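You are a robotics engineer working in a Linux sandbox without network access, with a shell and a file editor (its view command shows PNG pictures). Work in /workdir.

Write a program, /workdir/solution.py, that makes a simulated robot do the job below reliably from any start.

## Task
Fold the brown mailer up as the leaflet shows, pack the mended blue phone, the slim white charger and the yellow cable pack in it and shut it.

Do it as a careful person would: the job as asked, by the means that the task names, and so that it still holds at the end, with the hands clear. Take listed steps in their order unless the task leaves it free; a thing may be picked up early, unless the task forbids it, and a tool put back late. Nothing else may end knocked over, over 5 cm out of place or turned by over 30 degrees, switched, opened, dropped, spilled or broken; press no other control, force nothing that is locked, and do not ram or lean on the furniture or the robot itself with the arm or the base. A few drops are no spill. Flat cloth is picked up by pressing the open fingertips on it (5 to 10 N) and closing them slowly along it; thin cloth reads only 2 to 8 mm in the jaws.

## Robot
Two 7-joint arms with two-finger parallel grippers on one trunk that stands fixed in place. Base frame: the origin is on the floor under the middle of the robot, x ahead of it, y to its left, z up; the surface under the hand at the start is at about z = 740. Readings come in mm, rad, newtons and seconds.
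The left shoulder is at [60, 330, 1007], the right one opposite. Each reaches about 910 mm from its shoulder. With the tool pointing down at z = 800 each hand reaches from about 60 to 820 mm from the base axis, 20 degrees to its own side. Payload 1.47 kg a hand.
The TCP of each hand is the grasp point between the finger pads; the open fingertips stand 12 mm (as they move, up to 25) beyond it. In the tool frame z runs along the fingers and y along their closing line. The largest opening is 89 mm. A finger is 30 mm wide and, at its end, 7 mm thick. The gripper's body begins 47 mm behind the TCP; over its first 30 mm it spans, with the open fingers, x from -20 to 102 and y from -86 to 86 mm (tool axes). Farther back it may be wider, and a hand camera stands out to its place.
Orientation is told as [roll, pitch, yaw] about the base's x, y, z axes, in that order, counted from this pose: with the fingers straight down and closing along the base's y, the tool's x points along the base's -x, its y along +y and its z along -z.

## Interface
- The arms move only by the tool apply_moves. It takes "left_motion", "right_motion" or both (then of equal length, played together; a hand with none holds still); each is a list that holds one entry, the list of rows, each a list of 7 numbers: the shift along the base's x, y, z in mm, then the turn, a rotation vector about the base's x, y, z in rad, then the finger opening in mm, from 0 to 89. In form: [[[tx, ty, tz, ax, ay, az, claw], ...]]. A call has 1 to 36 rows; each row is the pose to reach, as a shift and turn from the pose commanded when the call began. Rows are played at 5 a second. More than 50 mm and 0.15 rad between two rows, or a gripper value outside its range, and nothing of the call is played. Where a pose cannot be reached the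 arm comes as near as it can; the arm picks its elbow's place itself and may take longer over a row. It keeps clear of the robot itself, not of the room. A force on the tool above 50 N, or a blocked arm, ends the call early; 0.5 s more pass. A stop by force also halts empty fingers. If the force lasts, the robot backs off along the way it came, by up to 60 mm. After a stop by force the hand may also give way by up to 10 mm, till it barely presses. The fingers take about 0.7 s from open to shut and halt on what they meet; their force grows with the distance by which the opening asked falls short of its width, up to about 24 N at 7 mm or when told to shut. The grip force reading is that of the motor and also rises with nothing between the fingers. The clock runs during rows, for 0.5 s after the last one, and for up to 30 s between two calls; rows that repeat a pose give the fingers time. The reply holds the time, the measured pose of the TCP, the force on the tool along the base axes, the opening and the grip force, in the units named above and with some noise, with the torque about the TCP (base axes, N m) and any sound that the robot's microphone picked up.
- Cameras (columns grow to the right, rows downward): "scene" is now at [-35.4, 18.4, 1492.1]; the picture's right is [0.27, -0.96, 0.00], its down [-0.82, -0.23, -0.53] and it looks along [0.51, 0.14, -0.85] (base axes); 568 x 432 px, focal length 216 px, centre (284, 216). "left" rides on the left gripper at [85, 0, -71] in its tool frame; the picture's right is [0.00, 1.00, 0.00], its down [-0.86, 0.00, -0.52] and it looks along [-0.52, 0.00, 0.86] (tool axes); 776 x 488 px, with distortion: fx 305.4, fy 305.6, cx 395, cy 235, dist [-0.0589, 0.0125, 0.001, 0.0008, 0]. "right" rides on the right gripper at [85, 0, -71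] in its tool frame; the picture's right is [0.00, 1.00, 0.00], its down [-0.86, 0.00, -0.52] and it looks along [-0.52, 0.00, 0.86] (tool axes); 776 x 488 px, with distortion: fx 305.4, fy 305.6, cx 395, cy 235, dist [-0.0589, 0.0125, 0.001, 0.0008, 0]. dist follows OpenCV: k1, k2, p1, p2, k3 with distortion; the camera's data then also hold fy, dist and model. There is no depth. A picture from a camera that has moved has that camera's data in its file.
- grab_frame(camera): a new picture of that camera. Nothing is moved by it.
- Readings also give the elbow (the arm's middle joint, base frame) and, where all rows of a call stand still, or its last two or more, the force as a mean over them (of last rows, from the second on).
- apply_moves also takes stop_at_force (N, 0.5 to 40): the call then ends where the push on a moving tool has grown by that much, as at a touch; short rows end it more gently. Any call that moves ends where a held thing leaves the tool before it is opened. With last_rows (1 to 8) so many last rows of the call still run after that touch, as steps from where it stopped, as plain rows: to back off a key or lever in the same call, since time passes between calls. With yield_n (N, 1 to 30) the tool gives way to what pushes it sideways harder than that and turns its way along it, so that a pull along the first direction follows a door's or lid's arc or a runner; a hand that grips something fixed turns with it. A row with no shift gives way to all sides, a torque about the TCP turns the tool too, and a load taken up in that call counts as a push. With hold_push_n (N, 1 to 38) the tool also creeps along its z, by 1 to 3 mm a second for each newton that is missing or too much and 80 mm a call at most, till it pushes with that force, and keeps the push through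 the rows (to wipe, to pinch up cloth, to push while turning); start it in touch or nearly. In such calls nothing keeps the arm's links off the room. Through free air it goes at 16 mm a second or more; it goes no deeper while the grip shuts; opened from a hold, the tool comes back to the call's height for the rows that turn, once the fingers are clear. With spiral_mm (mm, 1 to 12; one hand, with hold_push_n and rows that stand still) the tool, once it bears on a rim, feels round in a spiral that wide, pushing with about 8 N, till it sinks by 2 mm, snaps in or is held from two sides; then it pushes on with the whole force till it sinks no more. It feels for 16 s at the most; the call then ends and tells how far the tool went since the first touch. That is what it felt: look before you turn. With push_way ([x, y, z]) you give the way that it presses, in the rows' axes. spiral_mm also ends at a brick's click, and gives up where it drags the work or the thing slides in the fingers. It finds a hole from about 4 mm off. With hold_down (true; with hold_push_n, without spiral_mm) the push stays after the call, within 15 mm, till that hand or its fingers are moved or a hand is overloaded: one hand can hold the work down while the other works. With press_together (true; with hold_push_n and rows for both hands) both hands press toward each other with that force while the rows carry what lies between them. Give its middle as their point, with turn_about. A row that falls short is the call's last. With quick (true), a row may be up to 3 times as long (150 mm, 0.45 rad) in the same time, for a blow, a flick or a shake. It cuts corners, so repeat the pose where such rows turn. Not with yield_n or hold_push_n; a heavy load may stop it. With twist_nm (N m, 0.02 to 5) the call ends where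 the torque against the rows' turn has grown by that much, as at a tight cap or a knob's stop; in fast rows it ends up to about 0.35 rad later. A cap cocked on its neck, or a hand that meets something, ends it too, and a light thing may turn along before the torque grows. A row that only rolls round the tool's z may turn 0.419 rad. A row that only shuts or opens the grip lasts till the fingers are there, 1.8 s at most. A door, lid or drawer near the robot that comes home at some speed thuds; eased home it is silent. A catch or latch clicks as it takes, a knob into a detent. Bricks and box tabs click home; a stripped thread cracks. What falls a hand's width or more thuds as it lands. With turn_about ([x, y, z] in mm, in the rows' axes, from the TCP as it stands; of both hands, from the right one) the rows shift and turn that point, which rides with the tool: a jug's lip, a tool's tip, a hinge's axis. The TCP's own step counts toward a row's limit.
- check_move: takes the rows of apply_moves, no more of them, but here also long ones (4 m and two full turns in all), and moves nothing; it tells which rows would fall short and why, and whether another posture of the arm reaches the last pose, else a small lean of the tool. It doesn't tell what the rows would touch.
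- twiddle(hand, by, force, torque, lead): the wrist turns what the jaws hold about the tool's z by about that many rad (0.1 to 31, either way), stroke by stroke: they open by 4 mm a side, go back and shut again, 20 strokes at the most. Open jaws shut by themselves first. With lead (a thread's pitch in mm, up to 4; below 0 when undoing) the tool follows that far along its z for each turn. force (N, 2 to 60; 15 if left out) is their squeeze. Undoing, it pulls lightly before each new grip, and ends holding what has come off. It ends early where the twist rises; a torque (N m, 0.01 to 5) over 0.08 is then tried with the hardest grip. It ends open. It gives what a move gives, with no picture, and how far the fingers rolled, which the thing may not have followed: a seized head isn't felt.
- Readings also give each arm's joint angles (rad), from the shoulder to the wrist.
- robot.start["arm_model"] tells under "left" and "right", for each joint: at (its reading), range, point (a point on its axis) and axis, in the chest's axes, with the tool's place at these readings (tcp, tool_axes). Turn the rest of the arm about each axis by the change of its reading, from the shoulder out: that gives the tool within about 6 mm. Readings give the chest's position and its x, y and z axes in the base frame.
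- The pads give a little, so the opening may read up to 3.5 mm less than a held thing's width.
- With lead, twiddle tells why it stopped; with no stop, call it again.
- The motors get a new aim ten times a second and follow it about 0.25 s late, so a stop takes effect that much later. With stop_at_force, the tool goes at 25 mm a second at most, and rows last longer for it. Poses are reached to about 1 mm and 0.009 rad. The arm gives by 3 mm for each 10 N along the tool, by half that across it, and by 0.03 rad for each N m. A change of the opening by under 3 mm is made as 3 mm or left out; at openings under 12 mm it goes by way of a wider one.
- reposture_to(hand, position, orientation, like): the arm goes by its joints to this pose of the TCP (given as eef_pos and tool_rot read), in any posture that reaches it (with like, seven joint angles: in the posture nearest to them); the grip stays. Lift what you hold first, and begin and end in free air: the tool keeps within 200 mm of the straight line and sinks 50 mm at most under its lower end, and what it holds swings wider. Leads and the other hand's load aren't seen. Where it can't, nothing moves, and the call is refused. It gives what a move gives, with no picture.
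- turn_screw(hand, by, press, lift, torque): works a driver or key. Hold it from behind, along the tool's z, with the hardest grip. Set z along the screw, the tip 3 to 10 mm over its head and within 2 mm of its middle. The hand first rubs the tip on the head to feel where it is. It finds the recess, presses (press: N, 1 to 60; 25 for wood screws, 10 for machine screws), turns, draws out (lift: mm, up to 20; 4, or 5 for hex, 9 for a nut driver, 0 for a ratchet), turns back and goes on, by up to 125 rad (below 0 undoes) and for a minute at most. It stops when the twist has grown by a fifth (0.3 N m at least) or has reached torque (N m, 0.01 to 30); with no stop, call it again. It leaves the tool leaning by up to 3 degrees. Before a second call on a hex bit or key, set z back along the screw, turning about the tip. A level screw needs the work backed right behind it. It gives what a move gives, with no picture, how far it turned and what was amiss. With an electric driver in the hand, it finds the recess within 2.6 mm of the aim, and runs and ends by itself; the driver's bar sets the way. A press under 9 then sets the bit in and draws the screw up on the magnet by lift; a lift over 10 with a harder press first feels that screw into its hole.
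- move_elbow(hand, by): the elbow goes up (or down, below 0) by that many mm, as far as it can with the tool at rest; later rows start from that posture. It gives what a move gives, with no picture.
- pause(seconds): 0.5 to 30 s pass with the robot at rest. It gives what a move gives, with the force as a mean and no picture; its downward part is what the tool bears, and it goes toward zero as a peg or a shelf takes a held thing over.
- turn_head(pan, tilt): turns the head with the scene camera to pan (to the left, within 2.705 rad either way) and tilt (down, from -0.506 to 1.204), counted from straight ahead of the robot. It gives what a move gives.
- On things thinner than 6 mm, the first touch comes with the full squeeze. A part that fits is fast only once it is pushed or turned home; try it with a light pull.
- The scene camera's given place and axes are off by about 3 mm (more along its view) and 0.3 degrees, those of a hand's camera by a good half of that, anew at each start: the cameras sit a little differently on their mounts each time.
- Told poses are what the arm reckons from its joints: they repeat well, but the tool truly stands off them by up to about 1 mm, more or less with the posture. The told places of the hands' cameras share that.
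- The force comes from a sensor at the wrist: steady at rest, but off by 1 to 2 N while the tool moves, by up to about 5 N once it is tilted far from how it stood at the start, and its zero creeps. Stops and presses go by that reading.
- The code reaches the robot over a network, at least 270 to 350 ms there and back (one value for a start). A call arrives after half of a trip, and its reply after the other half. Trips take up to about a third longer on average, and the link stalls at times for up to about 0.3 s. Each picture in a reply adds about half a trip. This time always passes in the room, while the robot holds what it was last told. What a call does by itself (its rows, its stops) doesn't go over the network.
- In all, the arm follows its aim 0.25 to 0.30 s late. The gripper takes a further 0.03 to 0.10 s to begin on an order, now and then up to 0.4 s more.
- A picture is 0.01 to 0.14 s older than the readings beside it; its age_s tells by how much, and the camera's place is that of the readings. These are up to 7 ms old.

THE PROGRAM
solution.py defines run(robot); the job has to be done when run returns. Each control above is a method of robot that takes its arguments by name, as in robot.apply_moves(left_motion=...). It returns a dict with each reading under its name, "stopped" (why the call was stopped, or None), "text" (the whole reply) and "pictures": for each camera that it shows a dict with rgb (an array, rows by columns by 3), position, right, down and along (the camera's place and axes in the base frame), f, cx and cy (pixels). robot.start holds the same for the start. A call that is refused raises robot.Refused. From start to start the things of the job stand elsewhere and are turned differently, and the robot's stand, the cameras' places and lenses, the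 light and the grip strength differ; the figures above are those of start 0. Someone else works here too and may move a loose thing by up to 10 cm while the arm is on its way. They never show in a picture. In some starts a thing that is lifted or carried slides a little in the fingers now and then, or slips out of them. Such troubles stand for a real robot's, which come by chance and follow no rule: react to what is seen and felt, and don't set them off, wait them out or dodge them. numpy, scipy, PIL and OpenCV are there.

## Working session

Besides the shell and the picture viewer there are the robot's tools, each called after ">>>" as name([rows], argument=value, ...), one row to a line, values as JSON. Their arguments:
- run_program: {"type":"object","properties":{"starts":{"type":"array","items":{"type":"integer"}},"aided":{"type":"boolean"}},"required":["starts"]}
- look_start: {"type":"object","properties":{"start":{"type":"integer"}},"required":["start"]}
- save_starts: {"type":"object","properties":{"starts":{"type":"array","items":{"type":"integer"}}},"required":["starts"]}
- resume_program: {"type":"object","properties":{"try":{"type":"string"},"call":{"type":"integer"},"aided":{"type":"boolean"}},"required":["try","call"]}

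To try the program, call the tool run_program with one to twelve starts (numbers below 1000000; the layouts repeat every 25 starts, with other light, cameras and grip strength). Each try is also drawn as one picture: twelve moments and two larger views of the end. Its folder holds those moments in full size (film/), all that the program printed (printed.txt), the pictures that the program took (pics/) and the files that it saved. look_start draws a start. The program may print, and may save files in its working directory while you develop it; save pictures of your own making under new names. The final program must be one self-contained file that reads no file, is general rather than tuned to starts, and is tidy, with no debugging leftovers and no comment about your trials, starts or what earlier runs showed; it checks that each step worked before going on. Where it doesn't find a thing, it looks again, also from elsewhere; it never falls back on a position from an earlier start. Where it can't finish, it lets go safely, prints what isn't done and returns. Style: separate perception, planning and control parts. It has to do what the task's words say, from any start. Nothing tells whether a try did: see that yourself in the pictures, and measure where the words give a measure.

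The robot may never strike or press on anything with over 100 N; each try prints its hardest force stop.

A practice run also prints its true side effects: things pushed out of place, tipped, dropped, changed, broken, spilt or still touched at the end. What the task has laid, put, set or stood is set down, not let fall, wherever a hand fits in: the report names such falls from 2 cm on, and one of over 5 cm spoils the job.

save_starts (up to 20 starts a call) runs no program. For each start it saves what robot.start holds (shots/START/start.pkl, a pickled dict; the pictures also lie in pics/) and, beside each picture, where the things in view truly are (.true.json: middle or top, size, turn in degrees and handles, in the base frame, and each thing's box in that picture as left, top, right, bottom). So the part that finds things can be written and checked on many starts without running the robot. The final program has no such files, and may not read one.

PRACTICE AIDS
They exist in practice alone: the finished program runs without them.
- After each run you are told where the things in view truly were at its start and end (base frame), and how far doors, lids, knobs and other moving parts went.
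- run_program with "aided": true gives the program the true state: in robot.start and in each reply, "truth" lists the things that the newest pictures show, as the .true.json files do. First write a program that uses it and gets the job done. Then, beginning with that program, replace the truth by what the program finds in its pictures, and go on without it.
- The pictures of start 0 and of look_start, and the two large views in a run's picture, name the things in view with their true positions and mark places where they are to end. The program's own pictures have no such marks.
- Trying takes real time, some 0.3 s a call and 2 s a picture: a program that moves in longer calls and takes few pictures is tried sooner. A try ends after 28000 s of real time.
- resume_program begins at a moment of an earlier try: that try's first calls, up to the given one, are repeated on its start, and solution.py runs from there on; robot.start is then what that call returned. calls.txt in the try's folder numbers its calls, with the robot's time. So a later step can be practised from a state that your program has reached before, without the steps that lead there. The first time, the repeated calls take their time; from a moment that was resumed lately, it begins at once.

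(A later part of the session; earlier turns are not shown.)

```bash
cd /workdir; ls; wc -l dev/*.py; cat mk; cat dev/lib.py
```

```text
__pycache__
dev
lf
lg
ll
mk
pics
runs
shots
solution.py
start0
   23 dev/base.py
   19 dev/e1.py
   37 dev/kin.py
   13 dev/lay.py
  145 dev/lib.py
   15 dev/mont.py
   15 dev/rect.py
  286 dev/st.py
   15 dev/tops.py
    4 dev/x.py
  572 total
#!/bin/bash
cd /workdir; cat dev/lib.py dev/st.py ${1:-dev/x.py} > solution.py; python3 -m py_compile solution.py
import math, pickle
import numpy as np, cv2
from scipy.spatial.transform import Rotation as Rot
HANDS=('left','right')
R0=np.diag([-1.0,1.0,-1.0])
TABLE=740.0
def rpy2R(rpy): return Rot.from_euler('xyz',rpy).as_matrix()@R0
def R2rpy(R): return Rot.from_matrix(R@R0.T).as_euler('xyz')
def rod(a,t):
    K=np.array([[0,-a[2],a[1]],[a[2],0,-a[0]],[-a[1],a[0],0]])
    return np.eye(3)+np.sin(t)*K+(1-np.cos(t))*K@K
def Rx(d): return rod((1,0,0),math.radians(d))
def Ry(d): return rod((0,1,0),math.radians(d))
def Rz(d): return rod((0,0,1),math.radians(d))
def rotvec(R): return Rot.from_matrix(R).as_rotvec()
def V(*a): return np.array(a,float)
def sind(a): return math.sin(math.radians(a))
def cosd(a): return math.cos(math.radians(a))
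class Chain:
    def __init__(s,start,hand):
        m=start['arm_model'][hand]
        C=np.array(start['chest axes'],float).T; c=np.array(start['chest position'],float)
        s.q0=np.array(m['at']); s.lim=np.array(m['range'])
        s.pt=np.array(m['point'])@C.T+c; s.ax=np.array(m['axis'])@C.T
        s.ax/=np.linalg.norm(s.ax,axis=1)[:,None]
        s.tcp=C@np.array(m['tcp'])+c
        s.R=Rot.from_matrix(C@np.array(m['tool_axes']).T).as_matrix()
        s.side=1 if hand=='left' else -1
    def fk(s,q):
        R=np.eye(3); t=np.zeros(3); P=[];A=[]
        for i in range(7):
            P.append(R@s.pt[i]+t); A.append(R@s.ax[i])
            Ri=rod(s.ax[i],q[i]-s.q0[i])
            t=R@(s.pt[i]-Ri@s.pt[i])+t; R=R@Ri
        return R@s.tcp+t,R@s.R,np.array(P),np.array(A)
    def ik(s,p,R,q,iters=60,wrap=False):
        q=np.array(q,float)
        for _ in range(iters):
            pp,RR,P,A=s.fk(q)
            e=np.r_[(p-pp)/300,rotvec(R@RR.T)]
            if np.abs(e).max()<1e-3: break
            J=np.r_[np.cross(A,pp-P).T/300,A.T]
            dq=J.T@np.linalg.solve(J@J.T+1e-3*np.eye(6),e)
            q=q+dq*min(1,0.4/max(np.abs(dq).max(),1e-9))
            q7=(q[6]+np.pi)%(2*np.pi)-np.pi
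            q=np.clip(q,s.lim[:,0]+0.05,s.lim[:,1]-0.05)
            if wrap: q[6]=q7
        pp,RR,P,A=s.fk(q)
        return q,np.linalg.norm(p-pp)+300*np.linalg.norm(rotvec(R@RR.T))
    def natural(s,p,R):
        w=p-247*R[:,2]; az=math.atan2(w[1]-s.pt[0][1],w[0]-s.pt[0][0])
        best=None
        for sw in (0,0.4,-0.4,0.8):
            q=V(-s.side*az+sw,0.3,-sw,1.7,0,1.3,0)
            RR=s.fk(q)[1]; q[6]=np.dot(rotvec(R@RR.T),s.fk(q)[3][6])
            q,e=s.ik(p,R,q,wrap=True)
            c=e+abs(sw)*0.5+20*max(0,abs(q[6])-2.85)
            if best is None or c<best[0]: best=(c,q,e)
            if c<1: break
        return best[1],best[2]
def tiplen(g):
    return float(np.interp(g,[0,10,20,30,45,60,75,89],[24.3,24.8,25,24.8,23.5,21,17.2,12]))
class Bot:
    def __init__(s,robot,model=None):
        s.r=robot; s.last=robot.start; s.p={};s.R={}
        s.chain={h:Chain(model or robot.start,h) for h in HANDS}
        s.g={h:min(89.,robot.start[h+'_finger_gap']) for h in HANDS}
        for h in HANDS: s.sync(h)
    def pose(s,h): return np.array(s.last[h+'_eef_pos'],float),rpy2R(s.last[h+'_tool_rot'])
    def force(s,h): return np.array(s.last[h+'_contact_force'],float)
    def loaded(s,h,p,R,F,at):
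        pp,RR,P,A=s.chain[h].fk(s.last[h+'_joint angles'])
        J=np.r_[np.cross(A,p-P).T,A.T]; F=np.array(F,float); w=np.r_[F,np.cross(at-p,F)]
        d=J@(V(0.7,0.9,1.15,1.1,1.0,1.35,2)*1e-6*(J.T@w)); z=R[:,2]
        d[:3]+=0.18*F+0.11*z*(z@F); d[3:]+=0.027e-3*w[3:]
        return p-d[:3],Rot.from_rotvec(-d[3:]).as_matrix()@R
    def sync(s,h): s.p[h],s.R[h]=s.pose(h)
    def rows(s,h,way,step=45,astep=0.14):
        p,R,g=s.p[h],s.R[h],s.g[h]; out=[]
        for w in way:
            p2,R2,g2=w[:3]
            p2=p if p2 is None else np.array(p2,float); R2=R if R2 is None else R2; g2=g if g2 is None else g2
            rv=rotvec(R2@R.T); st=w[3] if len(w)>3 else step
            n=max(1,int(np.ceil(max(np.linalg.norm(p2-p)/st,np.linalg.norm(rv)/astep))))
            for i in range(1,n+1): out.append((p+(p2-p)*i/n,Rot.from_rotvec(rv*i/n).as_matrix()@R,g+(g2-g)*i/n))
            p,R,g=p2,R2,g2
        return out
    def play(s,rows,**kw):
        n=max(len(r) for r in rows.values())
        rows={h:r+[r[-1]]*(n-len(r)) for h,r in rows.items()}
        i=0
        while i<n:
            j=min(n,i+36)
            for h,r in rows.items():
                for k in range(i+1,j):
                    if np.linalg.norm(rotvec(r[k][1]@s.R[h].T))>2.9: j=k; break
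            args={h+'_motion':[[[float(v) for v in (*(p-s.p[h]),*rotvec(R@s.R[h].T),min(89,max(0,g)))] for p,R,g in r[i:j]]] for h,r in rows.items()}
            s.last=s.r.apply_moves(**args,**kw)
            odd=[l for l in s.last['text'].split('\n') if 'reach' in l or 'short' in l or 'passed' in l]
            if odd: print('!!',s.last['t'],odd[0][-110:])
            for h,r in rows.items():
                line=[(s.p[h],s.R[h],s.g[h])]+r[i:j]
                s.p[h],s.R[h],s.g[h]=r[j-1]
                p=s.pose(h)[0]
                if s.last['stopped'] and 'row\'s line' in s.last['stopped']:
                    best=None
                    for a,c in zip(line,line[1:]):
                        d=c[0]-a[0]; t=np.clip((p-a[0])@d/max(d@d,1e-9),-20 if a is line[0] else 0,1); q=a[0]+t*d
                        if best is None or np.linalg.norm(q-p)<best[0]: best=(np.linalg.norm(q-p),q,a,c,max(t,0))
                    _,s.p[h],a,c,t=best
                    s.R[h]=Rot.from_rotvec(t*rotvec(c[1]@a[1].T)).as_matrix()@a[1]; s.g[h]=c[2]
                elif s.last['stopped'] or odd or 'yield_n' in kw: s.sync(h)
                elif 'hold_push_n' in kw: s.p[h]=s.loaded(h,p,s.R[h],s.force(h),p+20*s.R[h][:,2])[0]
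                elif np.linalg.norm(s.force(h))<2.5:
                    d=p-s.p[h]; n_=np.linalg.norm(d)
                    if n_>1.0: s.p[h]=s.p[h]+d*(1-0.5/n_)
            if s.last['stopped'] and 'held thing left' in s.last['stopped']:
                i+=int(s.last['stopped'].split()[3])-1; continue
            if s.last['stopped'] or odd: break
            i=j
        return s.last
    def path(s,h,way,step=45,astep=0.14,**kw): return s.play({h:s.rows(h,way,step,astep)},**kw)
    def go(s,h,p=None,R=None,g=None,**kw): return s.path(h,[(p,R,g)],**kw)
    def rep(s,h,p,R):
        p=np.array(p,float); q,e=s.chain[h].natural(p,R)
        if e>3: print('no ik',h,e)
        s.last=s.r.reposture_to(hand=h,position=[float(v) for v in p],orientation=[float(v) for v in R2rpy(R)],like=[float(v) for v in q])
        s.p[h],s.R[h]=p,R
        return s.last
    def wait(s,t=0.5): s.last=s.r.pause(seconds=t); return s.last
    def look(s,c):
        s.seen=s.r.grab_frame(camera=c); return s.seen['pictures'][c]
def extra(r):
    return [l for l in r['text'].split('\n') if not (l.startswith(('t:','left_','right_','chest','head','taken')) or 'joints allow' in l)]
KEYS=['fw','bw','lfe','rfe','lbe','rbe','low','lwt','liw','row','rwt','riw','lid','llw','rlw','tf']
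def angd(r):
    return {(''.join(w[0] for w in t['name'].split()[2:]) if t['name']!='brown mailer lid' else 'lid'):t['now'] for t in r.get('truth',[]) if 'now' in t and t['name'].startswith('brown')}
def angles(r):
    d=angd(r)
    return ' '.join('%s=%.1f'%(k,d[k]) for k in KEYS if k in d and abs(d[k])>0.7)+' '+' '.join('@%d,%d,%d y%d t%d'%(*t['centre'],t['yaw']+90,t['tilt']) for t in r.get('truth',[]) if t['name']=='brown mailer')
np.set_printoptions(suppress=True,precision=1)
class Frame:
    def __init__(s,x,y,yaw): s.o=V(x,y,TABLE); s.R=Rz(yaw); s.yaw=yaw
    def p(s,*a): return s.o+s.R@np.array(a[0] if len(a)==1 else a,float)
    def loc(s,p): return s.R.T@(np.array(p,float)-s.o)
```

```bash
cd /workdir; cat dev/st.py; cat dev/x.py
```

```text
LOG=open('log.txt','w')
def log(*a): print(*a,file=LOG,flush=True)
U,Vv,W=V(1,0,0),V(0,1,0),V(0,0,1)
def unit(a): a=np.array(a,float); return a/np.linalg.norm(a)
class Job:
    fixed=True
    def __init__(s,robot,start=0):
        model=None if 'arm_model' in robot.start else pickle.load(open('/workdir/shots/%d/start.pkl'%start,'rb'))
        s.b=b=Bot(robot,model); s.locate()
        for h in HANDS:
            if np.linalg.norm(b.force(h))>8: b.p[h],b.R[h]=b.loaded(h,b.p[h],b.R[h],b.force(h),b.p[h]+20*b.R[h][:,2])
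    def locate(s):
        s.b.look('scene'); T={t['name']:t for t in s.b.seen['truth']}
        if 'brown mailer' not in T:
            for c in HANDS:
                s.b.look(c); T.update({t['name']:t for t in s.b.seen['truth']})
        m=T['brown mailer']; s.F=Frame(m['centre'][0]+.0,m['centre'][1]+.0,(m['yaw']+90+180)%360-180); s.T=T; s.fixed=True
    def say(s,tag,h='left'):
        b=s.b; p,R=b.pose(h); log('%d'%b.last['t'],tag,h[0],s.F.loc(p+tiplen(b.g[h])*R[:,2]),'F',s.F.R.T@b.force(h),angles(b.last),(b.last['stopped'] or '')[:(18 if 'changed' in (b.last['stopped'] or '') else 200)],*[l for l in extra(b.last) if 'stop' not in l])
        if '50 N' in (b.last['stopped'] or ''): raise RuntimeError('overload')
        for t in b.last.get('truth',[]):
            if t['name']=='brown mailer' and s.fixed and (np.hypot(*s.F.loc(t['centre'])[:2])>5 or abs((t['yaw']+90-s.F.yaw+180)%360-180)>2.5): raise RuntimeError('moved')
    def all(s,tag):
        d={}
        for c in ('left','right','scene'): s.b.look(c); d.update(angd(s.b.seen))
        log(tag,'ALL',' '.join('%s=%.1f'%(k,d[k]) for k in KEYS if k in d and abs(d[k])>0.7),angles(s.b.seen).split('@')[-1]); return d
    def att(s,yaw,lu=0,lv=0):
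        """tool attitude: yaw in the mailer frame, top leaning toward +u and +v"""
        a=math.hypot(lu,lv)
        T=rod(unit([-lv,lu,0]),math.radians(a)) if a>1e-6 else np.eye(3)
        return s.F.R@T@Rz(yaw)@R0
    def at(s,pt,R,g=0,x=0,y=0): return s.F.p(pt)-R@V(x,y,tiplen(g)),R,g
    def against(s,pt,n,R,g=0):
        n=unit(n); m=R.T@s.F.R@n
        return s.at(np.array(pt,float)+n*(15*abs(m[0])+(g/2+7)*abs(m[1])),R,g)
    def shift(s,h,d,**kw): return s.b.go(h,s.b.p[h]+s.F.R@np.array(d,float),**kw)
    def hold(s,h,u,v,R,force=30,w=3,g=0):
        b=s.b
        b.path(h,[s.against((u,v,w+30),W,R,g),s.against((u,v,w+3),W,R,g)+(12,)])
        b.path(h,[s.against((u,v,w-4),W,R,g)],stop_at_force=3,step=0.8)
        b.go(h,*b.loaded(h,b.p[h],R,V(0,0,force),s.F.p(u,v,w)),step=3)
        b.path(h,[(None,None,None)]*3,hold_push_n=force,push_way=[0,0,-1],hold_down=True)
    def unhold(s,h):
        b=s.b; p,R=b.pose(h); b.path(h,[(p,None,None,4),(p+V(0,0,12),None,None,6)])
    def turn(s,h,p,R,g=None):
        b=s.b; top=V(*b.p[h][:2],max(b.p[h][2],1060))
        b.go(h,top,g=g); b.rep(h,V(p[0],p[1],max(p[2],1060)),R); b.go(h,p)
    def follow(s,h,edge,way,force,stops,push=3.5):
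        b=s.b
        b.path(h,[(None,None,None)]*8,hold_push_n=force(stops[0]),push_way=list(s.F.R@way(stops[0]))); s.say('edge',h)
        if -b.force(h)@s.F.R@way(stops[0])<0.5*force(stops[0]): raise RuntimeError('no edge')
        for a0,a1 in zip(stops,stops[1:]):
            p=b.p[h]; n=max(3,int(np.linalg.norm(edge(a1)-edge(a0))/push))
            b.path(h,[(p+s.F.R@(edge(a)-edge(a0)),None,None) for a in np.linspace(a0,a1,n+1)[1:]],hold_push_n=force(a0),push_way=list(s.F.R@way((a0+a1)/2))); s.say('follow %d'%a1,h)
    def pry(s,h,edge,R,g,finger,way,force,stops,push=3.5,free=True):
        b=s.b; out=-unit(way(0))
        def pose(pt): return s.at(pt,R,g,*finger)
        e=edge(0)+10*out
        b.path(h,[pose(e+W*25),pose(e+W*3)+(12,)]); b.path(h,[pose(e-W*4)],stop_at_force=3,step=0.7); s.say('table',h)
        b.go(h,b.p[h]-W*2.5); s.say('pressed',h)
        z=s.F.loc(b.pose(h)[0]+R@V(*finger,tiplen(g)))[2]
        pt=edge(0)*V(1,1,0)+3*out+W*z; p=pose(pt)[0]; o=s.F.R@out
        d=b.loaded(h,p,R,o*force(0)+W*1.5,s.F.p(pt))[0]-p
        b.go(h,p+W*min(d[2],-0.5),step=2)
        s.follow(h,edge,way,force,stops,push)
        if free: s.shift(h,out*25+W*8,step=8); s.say('free',h)
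    def lift(s,h,edge,R,g,finger,way,force,stops,below=8,push=4):
        b=s.b; out=-unit(way(0)*V(1,1,0))
        def pose(pt): return s.at(pt,R,g,*finger)
        e=edge(stops[0])-W*below
        b.path(h,[pose(e+out*12+W*40),pose(e+out*12)+(20,),pose(e+out*2)+(4,)])
        s.follow(h,edge,way,force,stops,push)
    def behind(s,o,d,a,L,r,R,g=0,pad=None):
        """pose of a finger that leans on a flap at angle a from outside, its tip at radius r"""
        Rl=s.F.R.T@R; t=tiplen(g); side=np.sign(Rl[:,1]@d); x=0
        if pad is not None: x=pad; prof=[(side*g/2,0),(side*g/2,-38)]
        else: prof=[(-side*7,0),(-side*7.01,-8.4),(-side*13,-8.5),(-side*13,-40)]
        P=np.array([Rl@V(x,y,z) for y,z in prof]); P=P-P[0]; ds,dw=P@d,P[:,2]
        h=1.5+r*sind(a)-1.5*cosd(a); top=1.5+L*sind(a)-1.5*cosd(a)
        need=[(h+w-1.5)/math.tan(math.radians(a))+1.5/sind(a)-e for e,w in zip(ds,dw) if h+w<=top]
        need.append(L*cosd(a)+1.5*sind(a)-np.interp(top-h,np.maximum.accumulate(dw),ds) if a<100 else -999)
        return s.at(o+d*max(need)+W*h,R,g,x,prof[0][0])
    def swing(s,h,p,R,g=None):
        """way to a pose, rolling the way the wrist allows"""
        b=s.b; sh=b.chain[h].pt[0]
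        def split(p,R):
            z=R[:,2]; ax=np.cross(-W,z); n=np.linalg.norm(ax); t=ax/max(n,1e-9)*math.atan2(n,-z[2])
            M=Rot.from_rotvec(-t).as_matrix()@R@R0.T
            return t,math.atan2(M[1,0],M[0,0])
        (t0,y0),(t1,y1)=split(b.p[h],b.R[h]),split(p,R); d=(y1-y0+np.pi)%(2*np.pi)-np.pi
        best=None
        for dy in (d,d-np.sign(d)*2*np.pi):
            n=int(max(abs(dy),np.linalg.norm(t1-t0))/0.26)+1
            way=[(b.p[h]+(p-b.p[h])*k/n,Rot.from_rotvec(t0+(t1-t0)*k/n).as_matrix()@Rz(math.degrees(y0+dy*k/n))@R0,g) for k in range(1,n+1)]
            q=b.last[h+'_joint angles']; q7=q[6]; worst=0
            for pp,RR,_ in way:
                q,e=b.chain[h].ik(pp,RR,q,wrap=True); q7+=(q[6]-q7+np.pi)%(2*np.pi)-np.pi
            if best is None or abs(q7)<best[0]: best=(abs(q7),way)
        if best[0]>2.9: print('wrist near limit',h,best[0])
        return best[1]
    def travel(s,h,pose,*more):
        s.b.path(h,s.swing(h,*pose)+list(more))
    def back_wall1(s):
        b=s.b; P,H='left','right'; g=80
        RH=s.att(0,-15,-42); RP=s.att(289,3.8,1.3); RL=s.att(272,7)
        b.play({P:b.rows(P,s.swing(P,*s.at((150,110,140),RP,g))),H:b.rows(H,s.swing(H,*s.at((-35,-120,110),RH)))})
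        s.hold(H,-35,-55,RH); s.say('hold',H)
        def edge(a): r=173.5-min(a,22)*0.06; return V(61.5+r*cosd(a)+1.5*sind(a),103,1.5+r*sind(a)-1.5*cosd(a))
        s.pry(P,edge,RP,g,(-15,g/2),lambda a:unit([-cosd(a),-0.33,-sind(a)]),lambda a:7-min(a,25)*0.06,(0,12,24,35,46))
        s.lift(P,edge,RL,g,(-15,g/2),lambda a:unit([-cosd(a*0.8),-0.2,-sind(a*0.8)]),lambda a:5-a*0.04,(8,21,34,47),below=11)
        o=V(61.5,103,0)
        b.path(P,[s.behind(o,U,a,173,158,RL,g,-15) for a in range(56,121,8)],step=10); s.say(120)
        b.path(P,[s.behind(o,U,a,173,158,RL,g,-15) for a in range(110,44,-8)]+[s.at((120,160,190),RL,g)],step=25); s.say('rest')
        s.unhold(H)
    def carry(s,h,x,y,yaw):
        s.fixed=False; b=s.b; F0=s.F; p,Rc=F0.loc(b.p[h]),F0.R.T@b.R[h]; way=[]
        for k in np.linspace(0,1,6)[1:]:
            s.F=Frame(F0.o[0]+(x-F0.o[0])*k,F0.o[1]+(y-F0.o[1])*k,F0.yaw+(yaw-F0.yaw)*k); way.append((s.F.p(p),s.F.R@Rc,None))
        b.path(h,way,step=10,astep=0.05)
    def square(s,x,y,yaw):
        b=s.b; P='left'; R=s.att(270,3)
        s.unhold('right'); b.go('right',*s.at((-80,-260,200),b.R['right']))
        b.path(P,[s.at((74,170,262),R,80),s.at((74,0,262),R,80),s.at((72,0,225),R,80)+(20,),s.at((72,0,215),R,0)+(99,)]+[(None,None,None)]*2); s.say('grip')
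        s.carry(P,x,y,yaw); s.say('carried'); R=b.R[P]
        b.go(P,g=70); b.path(P,[s.at((74,0,265),R,70),s.at((-60,40,265),R,70)]); s.locate(); s.say('squared')
    def force_fold(s,h,d,force=16):
        b=s.b
        b.path(h,[(None,None,None)]*16,hold_push_n=force,push_way=list(s.F.R@(-d*0.5-W*0.87))); s.say('press',h)
        b.wait(8); s.say('held',h)
    def back_wall2(s):
        b=s.b; P='left'; R=s.att(270,10); RH=s.att(0,0,-20)
        b.path('right',[s.at((-35,-130,70),b.R['right']),s.at((0,-200,50),RH)]); s.hold('right',0,-200,RH); s.say('hold','right')
        o=lambda v:V(61.5,v,0)
        p=s.behind(o(120),U,40,171,150,R)
        b.path(P,[s.at((190,160,150),R,0),p]); s.say('behind')
        b.path(P,[s.behind(o(120),U,a,171,150,R) for a in range(48,129,8)],step=12); s.say(128)
        b.path(P,[s.behind(o(70),U,127,240,115,R),s.behind(o(20),U,125,240,75,R),s.behind(o(-30),U,125,240,52,R)]+[s.behind(o(-30),U,a,240,52,R)+(2.5,) for a in (131,137)],step=15); s.say(137)
        s.force_fold(P,U)
        b.path(P,[s.behind(o(-30),U,a,240,52,R)+(4,) for a in (138,126)]+[s.behind(o(20),U,125,240,75,R),s.behind(o(70),U,125,240,115,R),s.behind(o(120),U,125,171,150,R)]+[s.behind(o(120),U,a,171,150,R) for a in range(117,68,-8)]+[s.at((110,200,170),R)],step=25); s.say('back wall')
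    def front_wall(s,v=65):
        b=s.b; P='left'; g=60; RP=s.att(270,-6); R=s.att(270,-5)
        H='right'; RH=s.att(0,0,-30)
        b.path(P,[s.at((-105,v+20,150),RP,g)]); b.path(H,[s.at((12,-60,130),RH),s.at((12,0,60),RH)]); s.hold(H,12,0,RH); s.say('hold',H)
        def edge(a): return V(-61.5-65*cosd(a)-1.5*sind(a),v,1.5+65*sind(a)-1.5*cosd(a))
        s.pry(P,edge,RP,g,(0,-g/2),lambda a:unit([cosd(a),0,-sind(a)]),lambda a:9,(0,15,30,45),push=2.5)
        s.lift(P,edge,RP,g,(0,-g/2),lambda a:unit([cosd(a*0.8),0,-sind(a*0.8)]),lambda a:7,(16,35,54),below=10,push=2.5)
        o=V(-61.5,v,0)
        b.path(P,[s.behind(o,-U,a,65,52,RP,g,0) for a in range(62,111,8)],step=5); s.say(110)
        b.path(P,[s.behind(o,-U,a,65,52,RP,g,0) for a in range(100,39,-15)]+[s.at((-115,v,75),RP,g),s.at((-125,v,85),R,0)],step=15); s.say('rest')
    def front_wall2(s,v=-40):
        b=s.b; P,H='left','right'; R=s.att(270,-5); RH=s.att(0,0,-30); o=V(-61.5,v,0)
        s.unhold(H); b.path(H,[s.at((12,-25,48),RH),s.at((12,-135,45),RH)]); s.hold(H,12,-135,RH,35); s.say('hold',H)
        b.path(P,[s.at((-135,v,75),R),s.behind(o,-U,35,65,52,R)+(20,)]+[s.behind(o,-U,a,65,52,R)+(6,) for a in range(47,132,12)]+[s.behind(o,-U,137,65,52,R)+(2.5,)]); s.say(137)
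        s.force_fold(P,-U,18)
        b.path(P,[s.behind(o,-U,a,65,52,R) for a in range(140,69,-10)]+[s.at((-100,v,110),R),s.at((-100,130,110),R)+(45,)],step=10); s.say('front wall')
    def ears(s,h,side):
        b=s.b; R=s.att(0,0,50*side); w=20
        lead=-side*np.sign((s.F.R.T@R)[1,1])*7
        def tip(u,v,up=0): return s.at((u,side*v,w+5+up),R,0,0,lead)
        s.travel(h,tip(-110,215,70))
        for sg in (-1,1):
            b.path(h,[tip(sg*118,190,20),tip(sg*118,140)]+[tip(sg*u,v)+(7,) for u,v in ((78,146),(60,142),(44,134),(28,115),(16,101),(16,84),(26,68))]+[tip(sg*31,63)+(3,)]); s.say('ear',h)
            b.wait(4); s.say('held',h)
            b.path(h,[tip(sg*u,v)+(12,) for u,v in ((24,70),(16,84),(16,125))]+[tip(sg*16,185,20)]); s.say('ear in',h)
    def floor_hold(s,h,side):
        """side: the side on which the holder stands"""
        b=s.b; R=s.att(270 if side>0 else 90,0,10*side)
        s.travel(h,s.at((-30,side*210,150),R),s.at((-2,side*60,110),R)); s.hold(h,-2,side*42,R); s.say('hold',h)
    def pad(s,side,v,w,g,lean,which=1,u=0):
        """pose with the tip of the outer (1) or inner (-1) pad, or their middle (0), at v,w"""
        R=s.att(0,0,lean*side)
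        return s.at((u,side*v,w),R,g,0,which*side*g/2)
    def side_pry(s,h,side):
        b=s.b; d=Vv*side; g=50; R=s.att(0,0,4*side); y=side*g/2
        def edge(a): return d*(171.5+66*cosd(a)+1.5*sind(a))+W*(1.5+66*sind(a)-1.5*cosd(a))
        s.travel(h,s.at((0,side*215,70),R,g))
        s.pry(h,edge,R,g,(0,y),lambda a:-d*cosd(a)-W*sind(a),lambda a:7-a*0.04,(0,18,36,54),push=2.5)
        s.lift(h,edge,R,g,(0,y),lambda a:-d*cosd(a*0.8)-W*sind(a*0.8),lambda a:4,(16,36,56),below=11,push=3)
        P=lambda *a:s.pad(side,*a)
        b.path(h,[P(203,43,g,18),P(196,35,40,32),P(193.3,31.2,24,32)],step=5); s.say('upright',h)
        b.path(h,[P(192,32,0,32,0)]+[(None,None,None)]*2,step=4); s.say('gripped',h); log(b.last[h+'_finger_gap'])
        ext=31.0
        def arc(a):
            d=max(58,a+4)
            return P(103.2+65*cosd(a)+6.9*cosd((a+d)/2)+ext*cosd(d),1.5+65*sind(a)+6.9*sind((a+d)/2)+ext*sind(d),0,90-d,0)
        for seq in ((10,20,30),(40,50,60),(70,80,86)):
            b.path(h,[arc(a) for a in seq],step=6); s.say(seq[-1],h)
            if seq[-1]>50: ext+=np.clip((-b.force(h)@b.R[h][:,2]-2)*0.4,-3,3)
        b.wait(3); b.path(h,[arc(a) for a in (76,66,56,50)]+[(None,None,40),(None,None,None),P(200,130,40,32,0)],step=12); s.say('let go',h)
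    def side_top(s,h,side):
        b=s.b; P=lambda v,w,lean=30:s.pad(side,v,w,0,lean,0)
        b.path(h,[P(230,130),P(200,60)]); s.say('out',h)
        b.path(h,[P(109+80*cosd(a),1.5+80*sind(a)) for a in (42,55,68,80,90)],step=8); s.say('over',h)
        p,R,_=P(96,68,0); at=s.F.p(0,96*side,68)
        b.path(h,[P(98,81,12),P(97,76,0),b.loaded(h,P(97,72,0)[0],R,W*12,at)+(0,2),b.loaded(h,p,R,W*24,at)+(0,2)]+[(None,None,None)]*6,step=3); s.say('flat',h)
        b.path(h,[P(97,78,0)+(4,),P(100,95,10),P(115,130,30),P(210,130,35)],step=15); s.say('top',h)
    def side_roll(s,h,side):
        b=s.b; P=lambda *a:s.pad(side,*a)
        def wall(a,r,g,lean,off=1.5): return P(103.2+r*cosd(a)+off*sind(a),1.5+r*sind(a)-off*cosd(a),g,lean)
        b.path(h,[P(210,90,45,45),wall(35,56,45,50)],step=15); s.say('out',h)
        for seq in (((45,56,45,48),(55,56,45,43),(66,56,45,37)),((78,56,45,30),(88,56,45,22)),((89,55,45,5),),((90,40,42,0),),((90,25,36,0),),((90,13,33,0),),((90,17,26,0),),((90,21,20,0),),((90,25,13,0),)):
            b.path(h,[wall(*q) for q in seq],step=5); s.say(seq[-1],h)
        b.path(h,[P(99.8,29,0,0,0)]+[(None,None,None)]*3); s.say('pinched',h); log(b.last[h+'_finger_gap'])
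        b.look(h)
        p,R,_=P(99.8,25,0,0,0)
        for F in (18,26,34):
            b.path(h,[b.loaded(h,p,R,W*F,s.F.p(0,99.8*side,25))+(0,2)]+[(None,None,None)]*3); s.say('pushed',h)
            if 'click' in b.last['text']: break
        b.path(h,[(p+W*1,R,0,3)]); s.say('eased',h)
    def side_leave(s,h,side):
        b=s.b; P=lambda *a:s.pad(side,*a)
        b.path(h,[(None,None,30),(None,None,None),(None,None,None)]); s.say('opened',h); b.look(h)
        if b.force(h)[2]<-1.5 or angd(b.last).get('%siw'%('l' if side>0 else 'r'),0)+angd(b.last).get('%swt'%('l' if side>0 else 'r'),0)<170: raise RuntimeError('not latched')
        b.path(h,[P(99.8,100,30,0,0),P(210,140,30,0,0)]); s.say('rolled',h)
    def floor_leave(s,h,side):
        b=s.b; s.unhold(h); b.path(h,[s.at((-2,side*60,110),b.R[h]),s.at((-30,side*210,150),b.R[h])])
    def nudge(s,h,side):
        b=s.b; R=s.att(0,0,50*side)
        def tip(u,v,w): return s.at((u,side*v,w),R)
        b.path(h,[tip(-115,170,70),tip(-115,88,52),tip(-95,88,52),tip(-75,88,52)+(5,)]); s.say('front nudged',h)
        b.path(h,[tip(-100,88,52)+(8,),tip(-100,175,100),tip(135,175,130),tip(135,118,130),tip(105,118,130),tip(66,118,130)+(6,)]); s.say('back nudged',h)
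        b.path(h,[tip(105,118,130)+(8,),tip(115,180,130),tip(0,200,110)]); s.say('nudged',h)
    def pack(s,name,width,u,v,w,yaw):
        b=s.b; h='right'; t=s.T[name]; c=np.array(t['centre'],float); log(name,t['size'],t['yaw'])
        a=t['yaw']+(0 if t['size'][0]<t['size'][1] else 90); a=(a+90)%180-90
        R=Rz(a-90)@R0; g=width+22
        def at(z,gg): return V(c[0],c[1],z)-R[:,2]*tiplen(width),R,gg
        b.path(h,s.swing(h,*at(860,g))+[at(775,g),at(751,g)+(12,)]); s.say('around',h)
        b.path(h,[(None,None,0)]+[(None,None,None)]*2); s.say('gripped',h); log(b.last[h+'_finger_gap'])
        R=s.att(yaw); P=lambda u,v,w,gg=0:(s.F.p(u,v,w+5)-R[:,2]*tiplen(width),R,gg)
        b.go(h,b.p[h]+W*90,step=25)
        b.path(h,s.swing(h,*P(u-25,-200,90))+[P(u-25,v,90),P(u-8,v,75)+(15,),P(u,v,w+20)+(15,),P(u,v,w+4)+(8,)]); s.say('over',h)
        b.path(h,[P(u,v,w-4)],stop_at_force=3,step=1); s.say('down',h)
        b.path(h,[(None,None,width+9),(None,None,None)]); s.say('let go',h)
        b.path(h,[P(u,v,w+22,width+9)+(10,),P(u-20,v,100,width+9)+(20,),P(u-25,-200,110,width+9)]); s.say('packed',h); b.look('scene')
    def lidp(s,phi,r,d,v=0):
        """point r along the lid and d off its inner side"""
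        return V(62.5-r*sind(phi)-d*cosd(phi),v,66.5+r*cosd(phi)-d*sind(phi))
    def flap(s,h='right'):
        b=s.b; R=s.att(0,0,0); v=0
        def edge(phi,psi): return s.lidp(phi,119.6+58*cosd(psi),58*sind(psi),v)
        s.travel(h,s.at((0,-120,290),R),s.at((66,v,290),R),s.at((66,v,250),R)+(15,))
        b.path(h,[s.at((66,v,236),R)],stop_at_force=3,step=1); s.say('touch',h)
        z=s.F.loc(b.pose(h)[0])[2]-tiplen(0)
        for u,w,F in ((60,z,6),(48,z-1,9),(36,z-4,10)):
            b.go(h,*b.loaded(h,s.at((u,v,w),R)[0],R,W*F,s.F.p(u,v,w)),step=3); s.say('bias',h)
        for psi in (35,55,75,95):
            b.go(h,*s.at(edge(-8,psi)+W*1.5-U*3,R),step=4); s.say(psi,h)
        b.path(h,[s.at(edge(-4,60)+W*8,R),s.at((20,v,270),R),s.at((0,-150,270),R)],step=15); s.say('flap',h)
    def wing_pose(s,side,pt,turn=0):
        R=s.F.R@Rz(-side*turn)@s.F.R.T@s.att(0,0,50*side); lead=-side*np.sign((s.F.R.T@R)[1,1])*7
        return s.at(pt*V(1,side,1),R,0,0,lead)
    def both(s,f,step=45,**kw):
        b=s.b; return b.play({h:b.rows(h,f(side),step) for h,side in (('left',1),('right',-1))},**kw)
    def wings(s):
        b=s.b; Q=s.wing_pose
        b.play({h:b.rows(h,s.swing(h,*Q(side,V(60,230,170)))) for h,side in (('left',1),('right',-1))})
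        s.both(lambda e:[Q(e,V(74,153,140))],step=20); s.say('at wings')
        for a in (12,25,40,55,70):
            s.both(lambda e:[Q(e,s.lidp(2,74,51*sind(a)-5,92+51*cosd(a)))],step=3); s.say(a); s.say(a,'right')
        s.both(lambda e:[Q(e,s.lidp(2,78,33,98),-2),Q(e,s.lidp(2,82,25,88),-3)],step=3); s.say(90); s.say(90,'right')
        for phi in (15,30,45,58):
            s.both(lambda e:[Q(e,s.lidp(phi,82,25,88),-3)],step=4); s.say(phi); s.say(phi,'right')
        s.both(lambda e:[Q(e,s.lidp(58,82,25,104),-3)+(4,),Q(e,V(-10,160,120))],step=15); s.say('wings in')
    def shut(s,phi0):
        b=s.b; RL=s.att(0,0,40); RR=s.att(0,0,-45)
        top=lambda phi,up=0:s.against(s.lidp(phi,95,-1.5-up,8),V(cosd(phi),0,sind(phi)),RL)
        def flap(phi,a,r=45): return s.at(s.lidp(phi,119.6,0,-8)+V(-r*sind(a)+1.5*cosd(a)-15,0,r*cosd(a)+5),RR)
        b.path('left',[s.at((10,160,190),RL),top(phi0,30),top(phi0,5)+(8,),top(58)+(3,)]); s.say('lid held')
        b.path('right',[s.at((-110,-160,170),RR),flap(58,80),flap(58,100)+(8,)]+[flap(58,a)+(5,) for a in (120,140)]); s.say('flap half','right')
        b.path('right',[flap(58,a)+(4,) for a in (155,172)]); s.say('flap folded','right')
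        for phi,r in ((63,44),(68,35),(73,25)):
            b.play({'left':b.rows('left',[top(phi)],3),'right':b.rows('right',[flap(phi,174,r)],3)}); s.say(phi); s.say(phi,'right')
        b.path('right',[s.at((-110,-30,95),RR)+(8,),s.at((-110,-200,130),RR)]); s.say('flap in','right')
        for phi in (80,86,90):
            b.go('left',*top(phi),step=3); s.say(phi)
        b.path('left',[(None,None,None)]*12,hold_push_n=20,push_way=[0,0,-1]); s.say('pressed shut')
        b.wait(5); s.unhold('left'); b.path('left',[s.at((-20,200,170),RL)]); s.say('clear'); b.wait(20); s.all('end')
    def wings_in(s):
        b=s.b; Q=s.wing_pose
        b.play({h:b.rows(h,s.swing(h,*Q(side,V(50,175,160)))) for h,side in (('left',1),('right',-1))})
        s.both(lambda e:[Q(e,s.lidp(1,88,24*sind(a)-15,93.5+24*cosd(a)-max(0,a-50)*0.1),-3)+(st,) for a,st in ((25,15),(50,4),(65,4),(80,4))]); s.say(80); s.say(80,'right')
        s.both(lambda e:[Q(e,s.lidp(1,88,9,80),-3)],step=3); s.say(90); s.say(90,'right')
        for seq in ((7,15),(22,30),(38,45),(52,60)):
            s.both(lambda e:[Q(e,s.lidp(phi,88,9,80),-3) for phi in seq],step=4); s.say(seq[-1]); s.say(seq[-1],'right')
        s.both(lambda e:[Q(e,s.lidp(60,88,9,104),-3)+(4,),Q(e,V(-10,160,130))],step=15); s.say('wings in')
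def run(robot):
    s=Job(robot); b=s.b; b.g={'left':0,'right':0}; s.fixed=False
    s.wings_in(); d=s.all('wings'); s.locate(); s.fixed=False
    if d['lid']>35: s.shut(min(d['lid'],58))
```

```bash
cd /workdir; ls runs | tail -12; ls runs/054_start0 runs/054_start0/film runs/054_start0/pics | head -60; ./ll 054 | tail -40; ls pics | tail -30
```

```text
044_start0
045_start0
045_start4
046_start0
047_start0
048_start0
049_start0
050_start0
051_start0
052_start0
053_start0
054_start0
runs/054_start0:
calls.txt
film
film.png
log.txt
pics
printed.txt
solution.py

runs/054_start0/film:
00_709s.png
01_709s.png
02_712s.png
03_712s.png
04_712s.png
05_732s.png
06_732s.png
07_733s.png
08_733s.png
09_733s.png
10_733s.png
11_733s.png

runs/054_start0/pics:
334_scene.json
334_scene.png
343_left.json
343_left.png
344_right.json
344_right.png
345_scene.json
345_scene.png
346_scene.json
346_scene.png
717 80 l [ 51.8  99.8 149.4] F [-1.3  2.   0. ] lid=1.3 llw=82.0 rlw=80.9 tf=45.3 @501,172,741 y-25 t0 
717 80 r [  52. -100.  149.] F [ 2.   2.  -0.1] lid=1.3 llw=82.0 rlw=80.9 tf=45.3 @501,172,741 y-25 t0 
718 90 l [ 51.2  97.4 149.8] F [-0.7 16.2 -1. ] lid=1.2 llw=96.1 rlw=97.6 tf=45.3 @502,173,741 y-24 t0 
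718 90 r [ 55.2 -92.8 148.9] F [  0.2 -13.7   3.4] lid=1.2 llw=96.1 rlw=97.6 tf=45.3 @502,173,741 y-24 t0 
721 15 l [ 31.2  97.1 146.5] F [-1.1 15.9  3.8] lid=11.0 llw=95.1 rlw=98.2 tf=45.3 @501,173,741 y-23 t0 
721 15 r [ 36.7 -93.2 145.1] F [  3.4 -12.5   4.8] lid=11.0 llw=95.1 rlw=98.2 tf=45.3 @501,173,741 y-23 t0 
723 30 l [ 10.8  96.7 136.8] F [-4.1 13.7  6. ] lid=24.5 llw=94.5 rlw=103.7 tf=45.3 @501,173,741 y-23 t0 
723 30 r [ 15.6 -93.2 134.8] F [  2.  -15.    6.5] lid=24.5 llw=94.5 rlw=103.7 tf=45.3 @501,173,741 y-23 t0 
725 45 l [ -6.7  96.4 120.8] F [-3.6 15.1  4.7] lid=39.7 llw=94.7 rlw=107.9 tf=45.3 @501,173,742 y-23 t0 
725 45 r [ -3.7 -92.7 117.8] F [ -0.1 -14.4   5.5] lid=39.7 llw=94.7 rlw=107.9 tf=45.3 @501,173,742 y-23 t0 
727 60 l [-18.7  84.6  97.7] F [-1.2  0.7  1.3] lid=27.1 llw=91.5 rlw=116.9 tf=45.1 @497,163,741 y-22 t0 
727 60 r [-18.2 -84.6  97.3] F [1.1 2.7 0. ] lid=27.1 llw=91.5 rlw=116.9 tf=45.1 @497,163,741 y-22 t0 
731 wings in l [-10.6 164.7 124.9] F [-0.9 -1.  -0.2] lid=18.2 llw=78.1 rlw=78.2 tf=45.1 @497,163,741 y-22 t0 
wings ALL lid=18.2 llw=78.1 rlw=78.2 tf=45.1 497,163,741 y-22 t0
```

View /workdir/runs/054_start0/film.png

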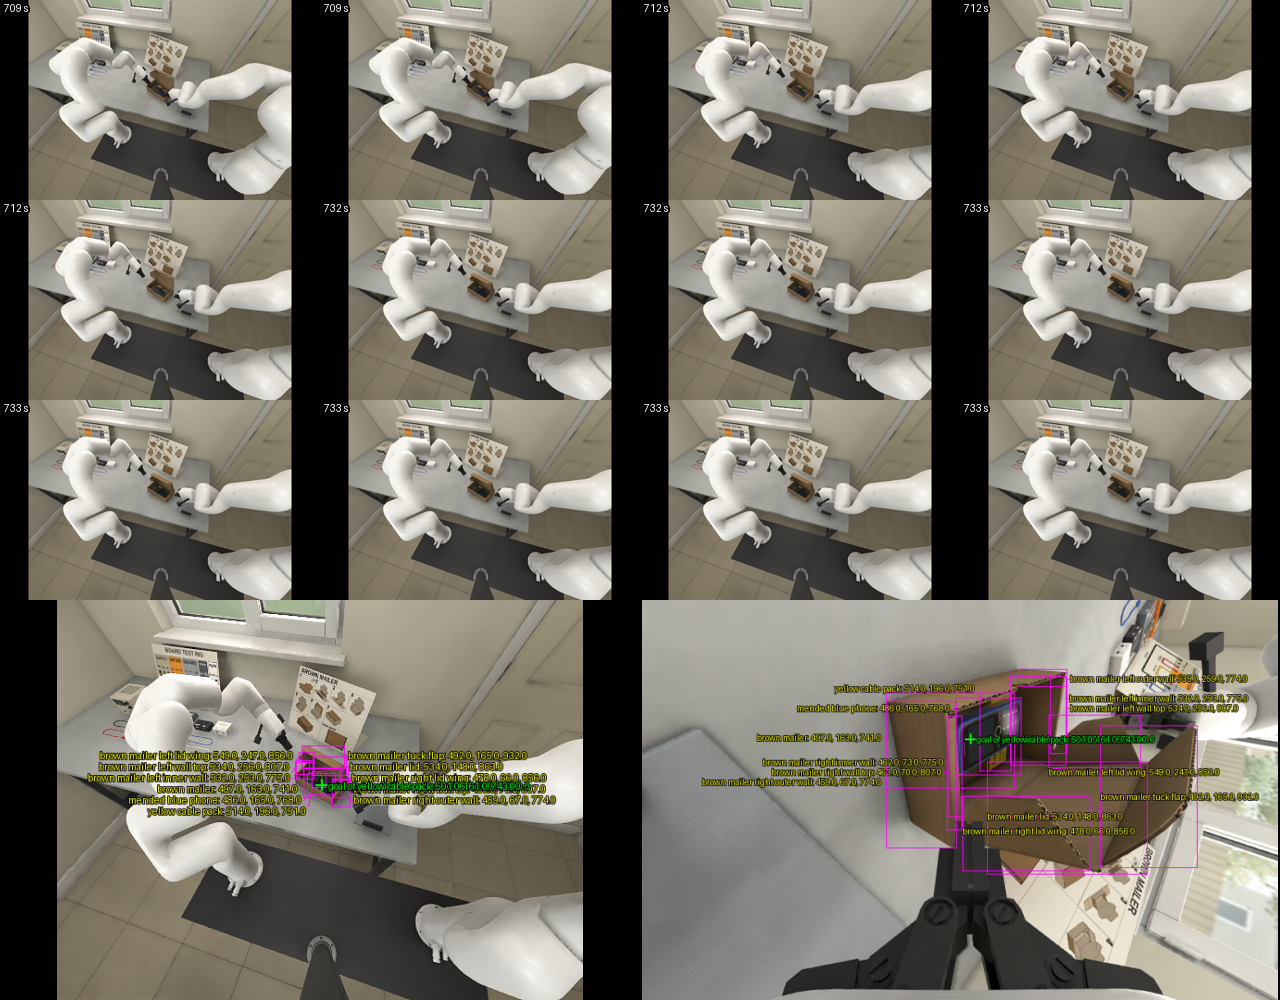

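```bash
cd /workdir; ls *.png dev/*.png /tmp/*.png 2>/dev/null | head -60; ls start0/pics; cat runs/051_start0/calls.txt | sed -n 255,335p | cut -c1-150
```

```text
/tmp/a_right.png
/tmp/g.png
/tmp/m.png
/tmp/m2.png
/tmp/r.png
/tmp/tops.png
000_left.json
000_left.png
000_right.json
000_right.png
000_scene.json
000_scene.png
255 659.4 s apply_moves
256 661.0 s apply_moves
257 663.1 s apply_moves
258 665.1 s apply_moves
259 667.3 s apply_moves
260 671.5 s apply_moves
261 671.9 s grab_frame
262 672.4 s grab_frame
263 672.9 s grab_frame
264 673.3 s grab_frame
265 679.0 s apply_moves
266 684.5 s apply_moves
267 686.3 s apply_moves
268 688.2 s apply_moves
269 690.7 s apply_moves
270 692.3 s apply_moves
271 694.2 s apply_moves
272 696.1 s apply_moves
273 697.9 s apply_moves
274 701.0 s apply_moves
275 702.9 s apply_moves
276 704.9 s apply_moves
277 707.0 s apply_moves
278 708.8 s apply_moves
279 711.6 s apply_moves
280 712.0 s grab_frame
281 712.4 s grab_frame
282 712.9 s grab_frame
283 713.4 s grab_frame
284 717.5 s apply_moves
285 724.4 s apply_moves
286 726.1 s apply_moves
287 727.6 s apply_moves
288 729.0 s apply_moves
289 731.9 s apply_moves
290 733.8 s apply_moves
291 735.4 s apply_moves
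292 736.9 s apply_moves
293 740.1 s apply_moves
294 745.9 s pause
295 747.6 s apply_moves
296 750.1 s apply_moves
297 760.9 s pause
298 761.2 s grab_frame
299 761.7 s grab_frame
300 762.2 s grab_frame
```

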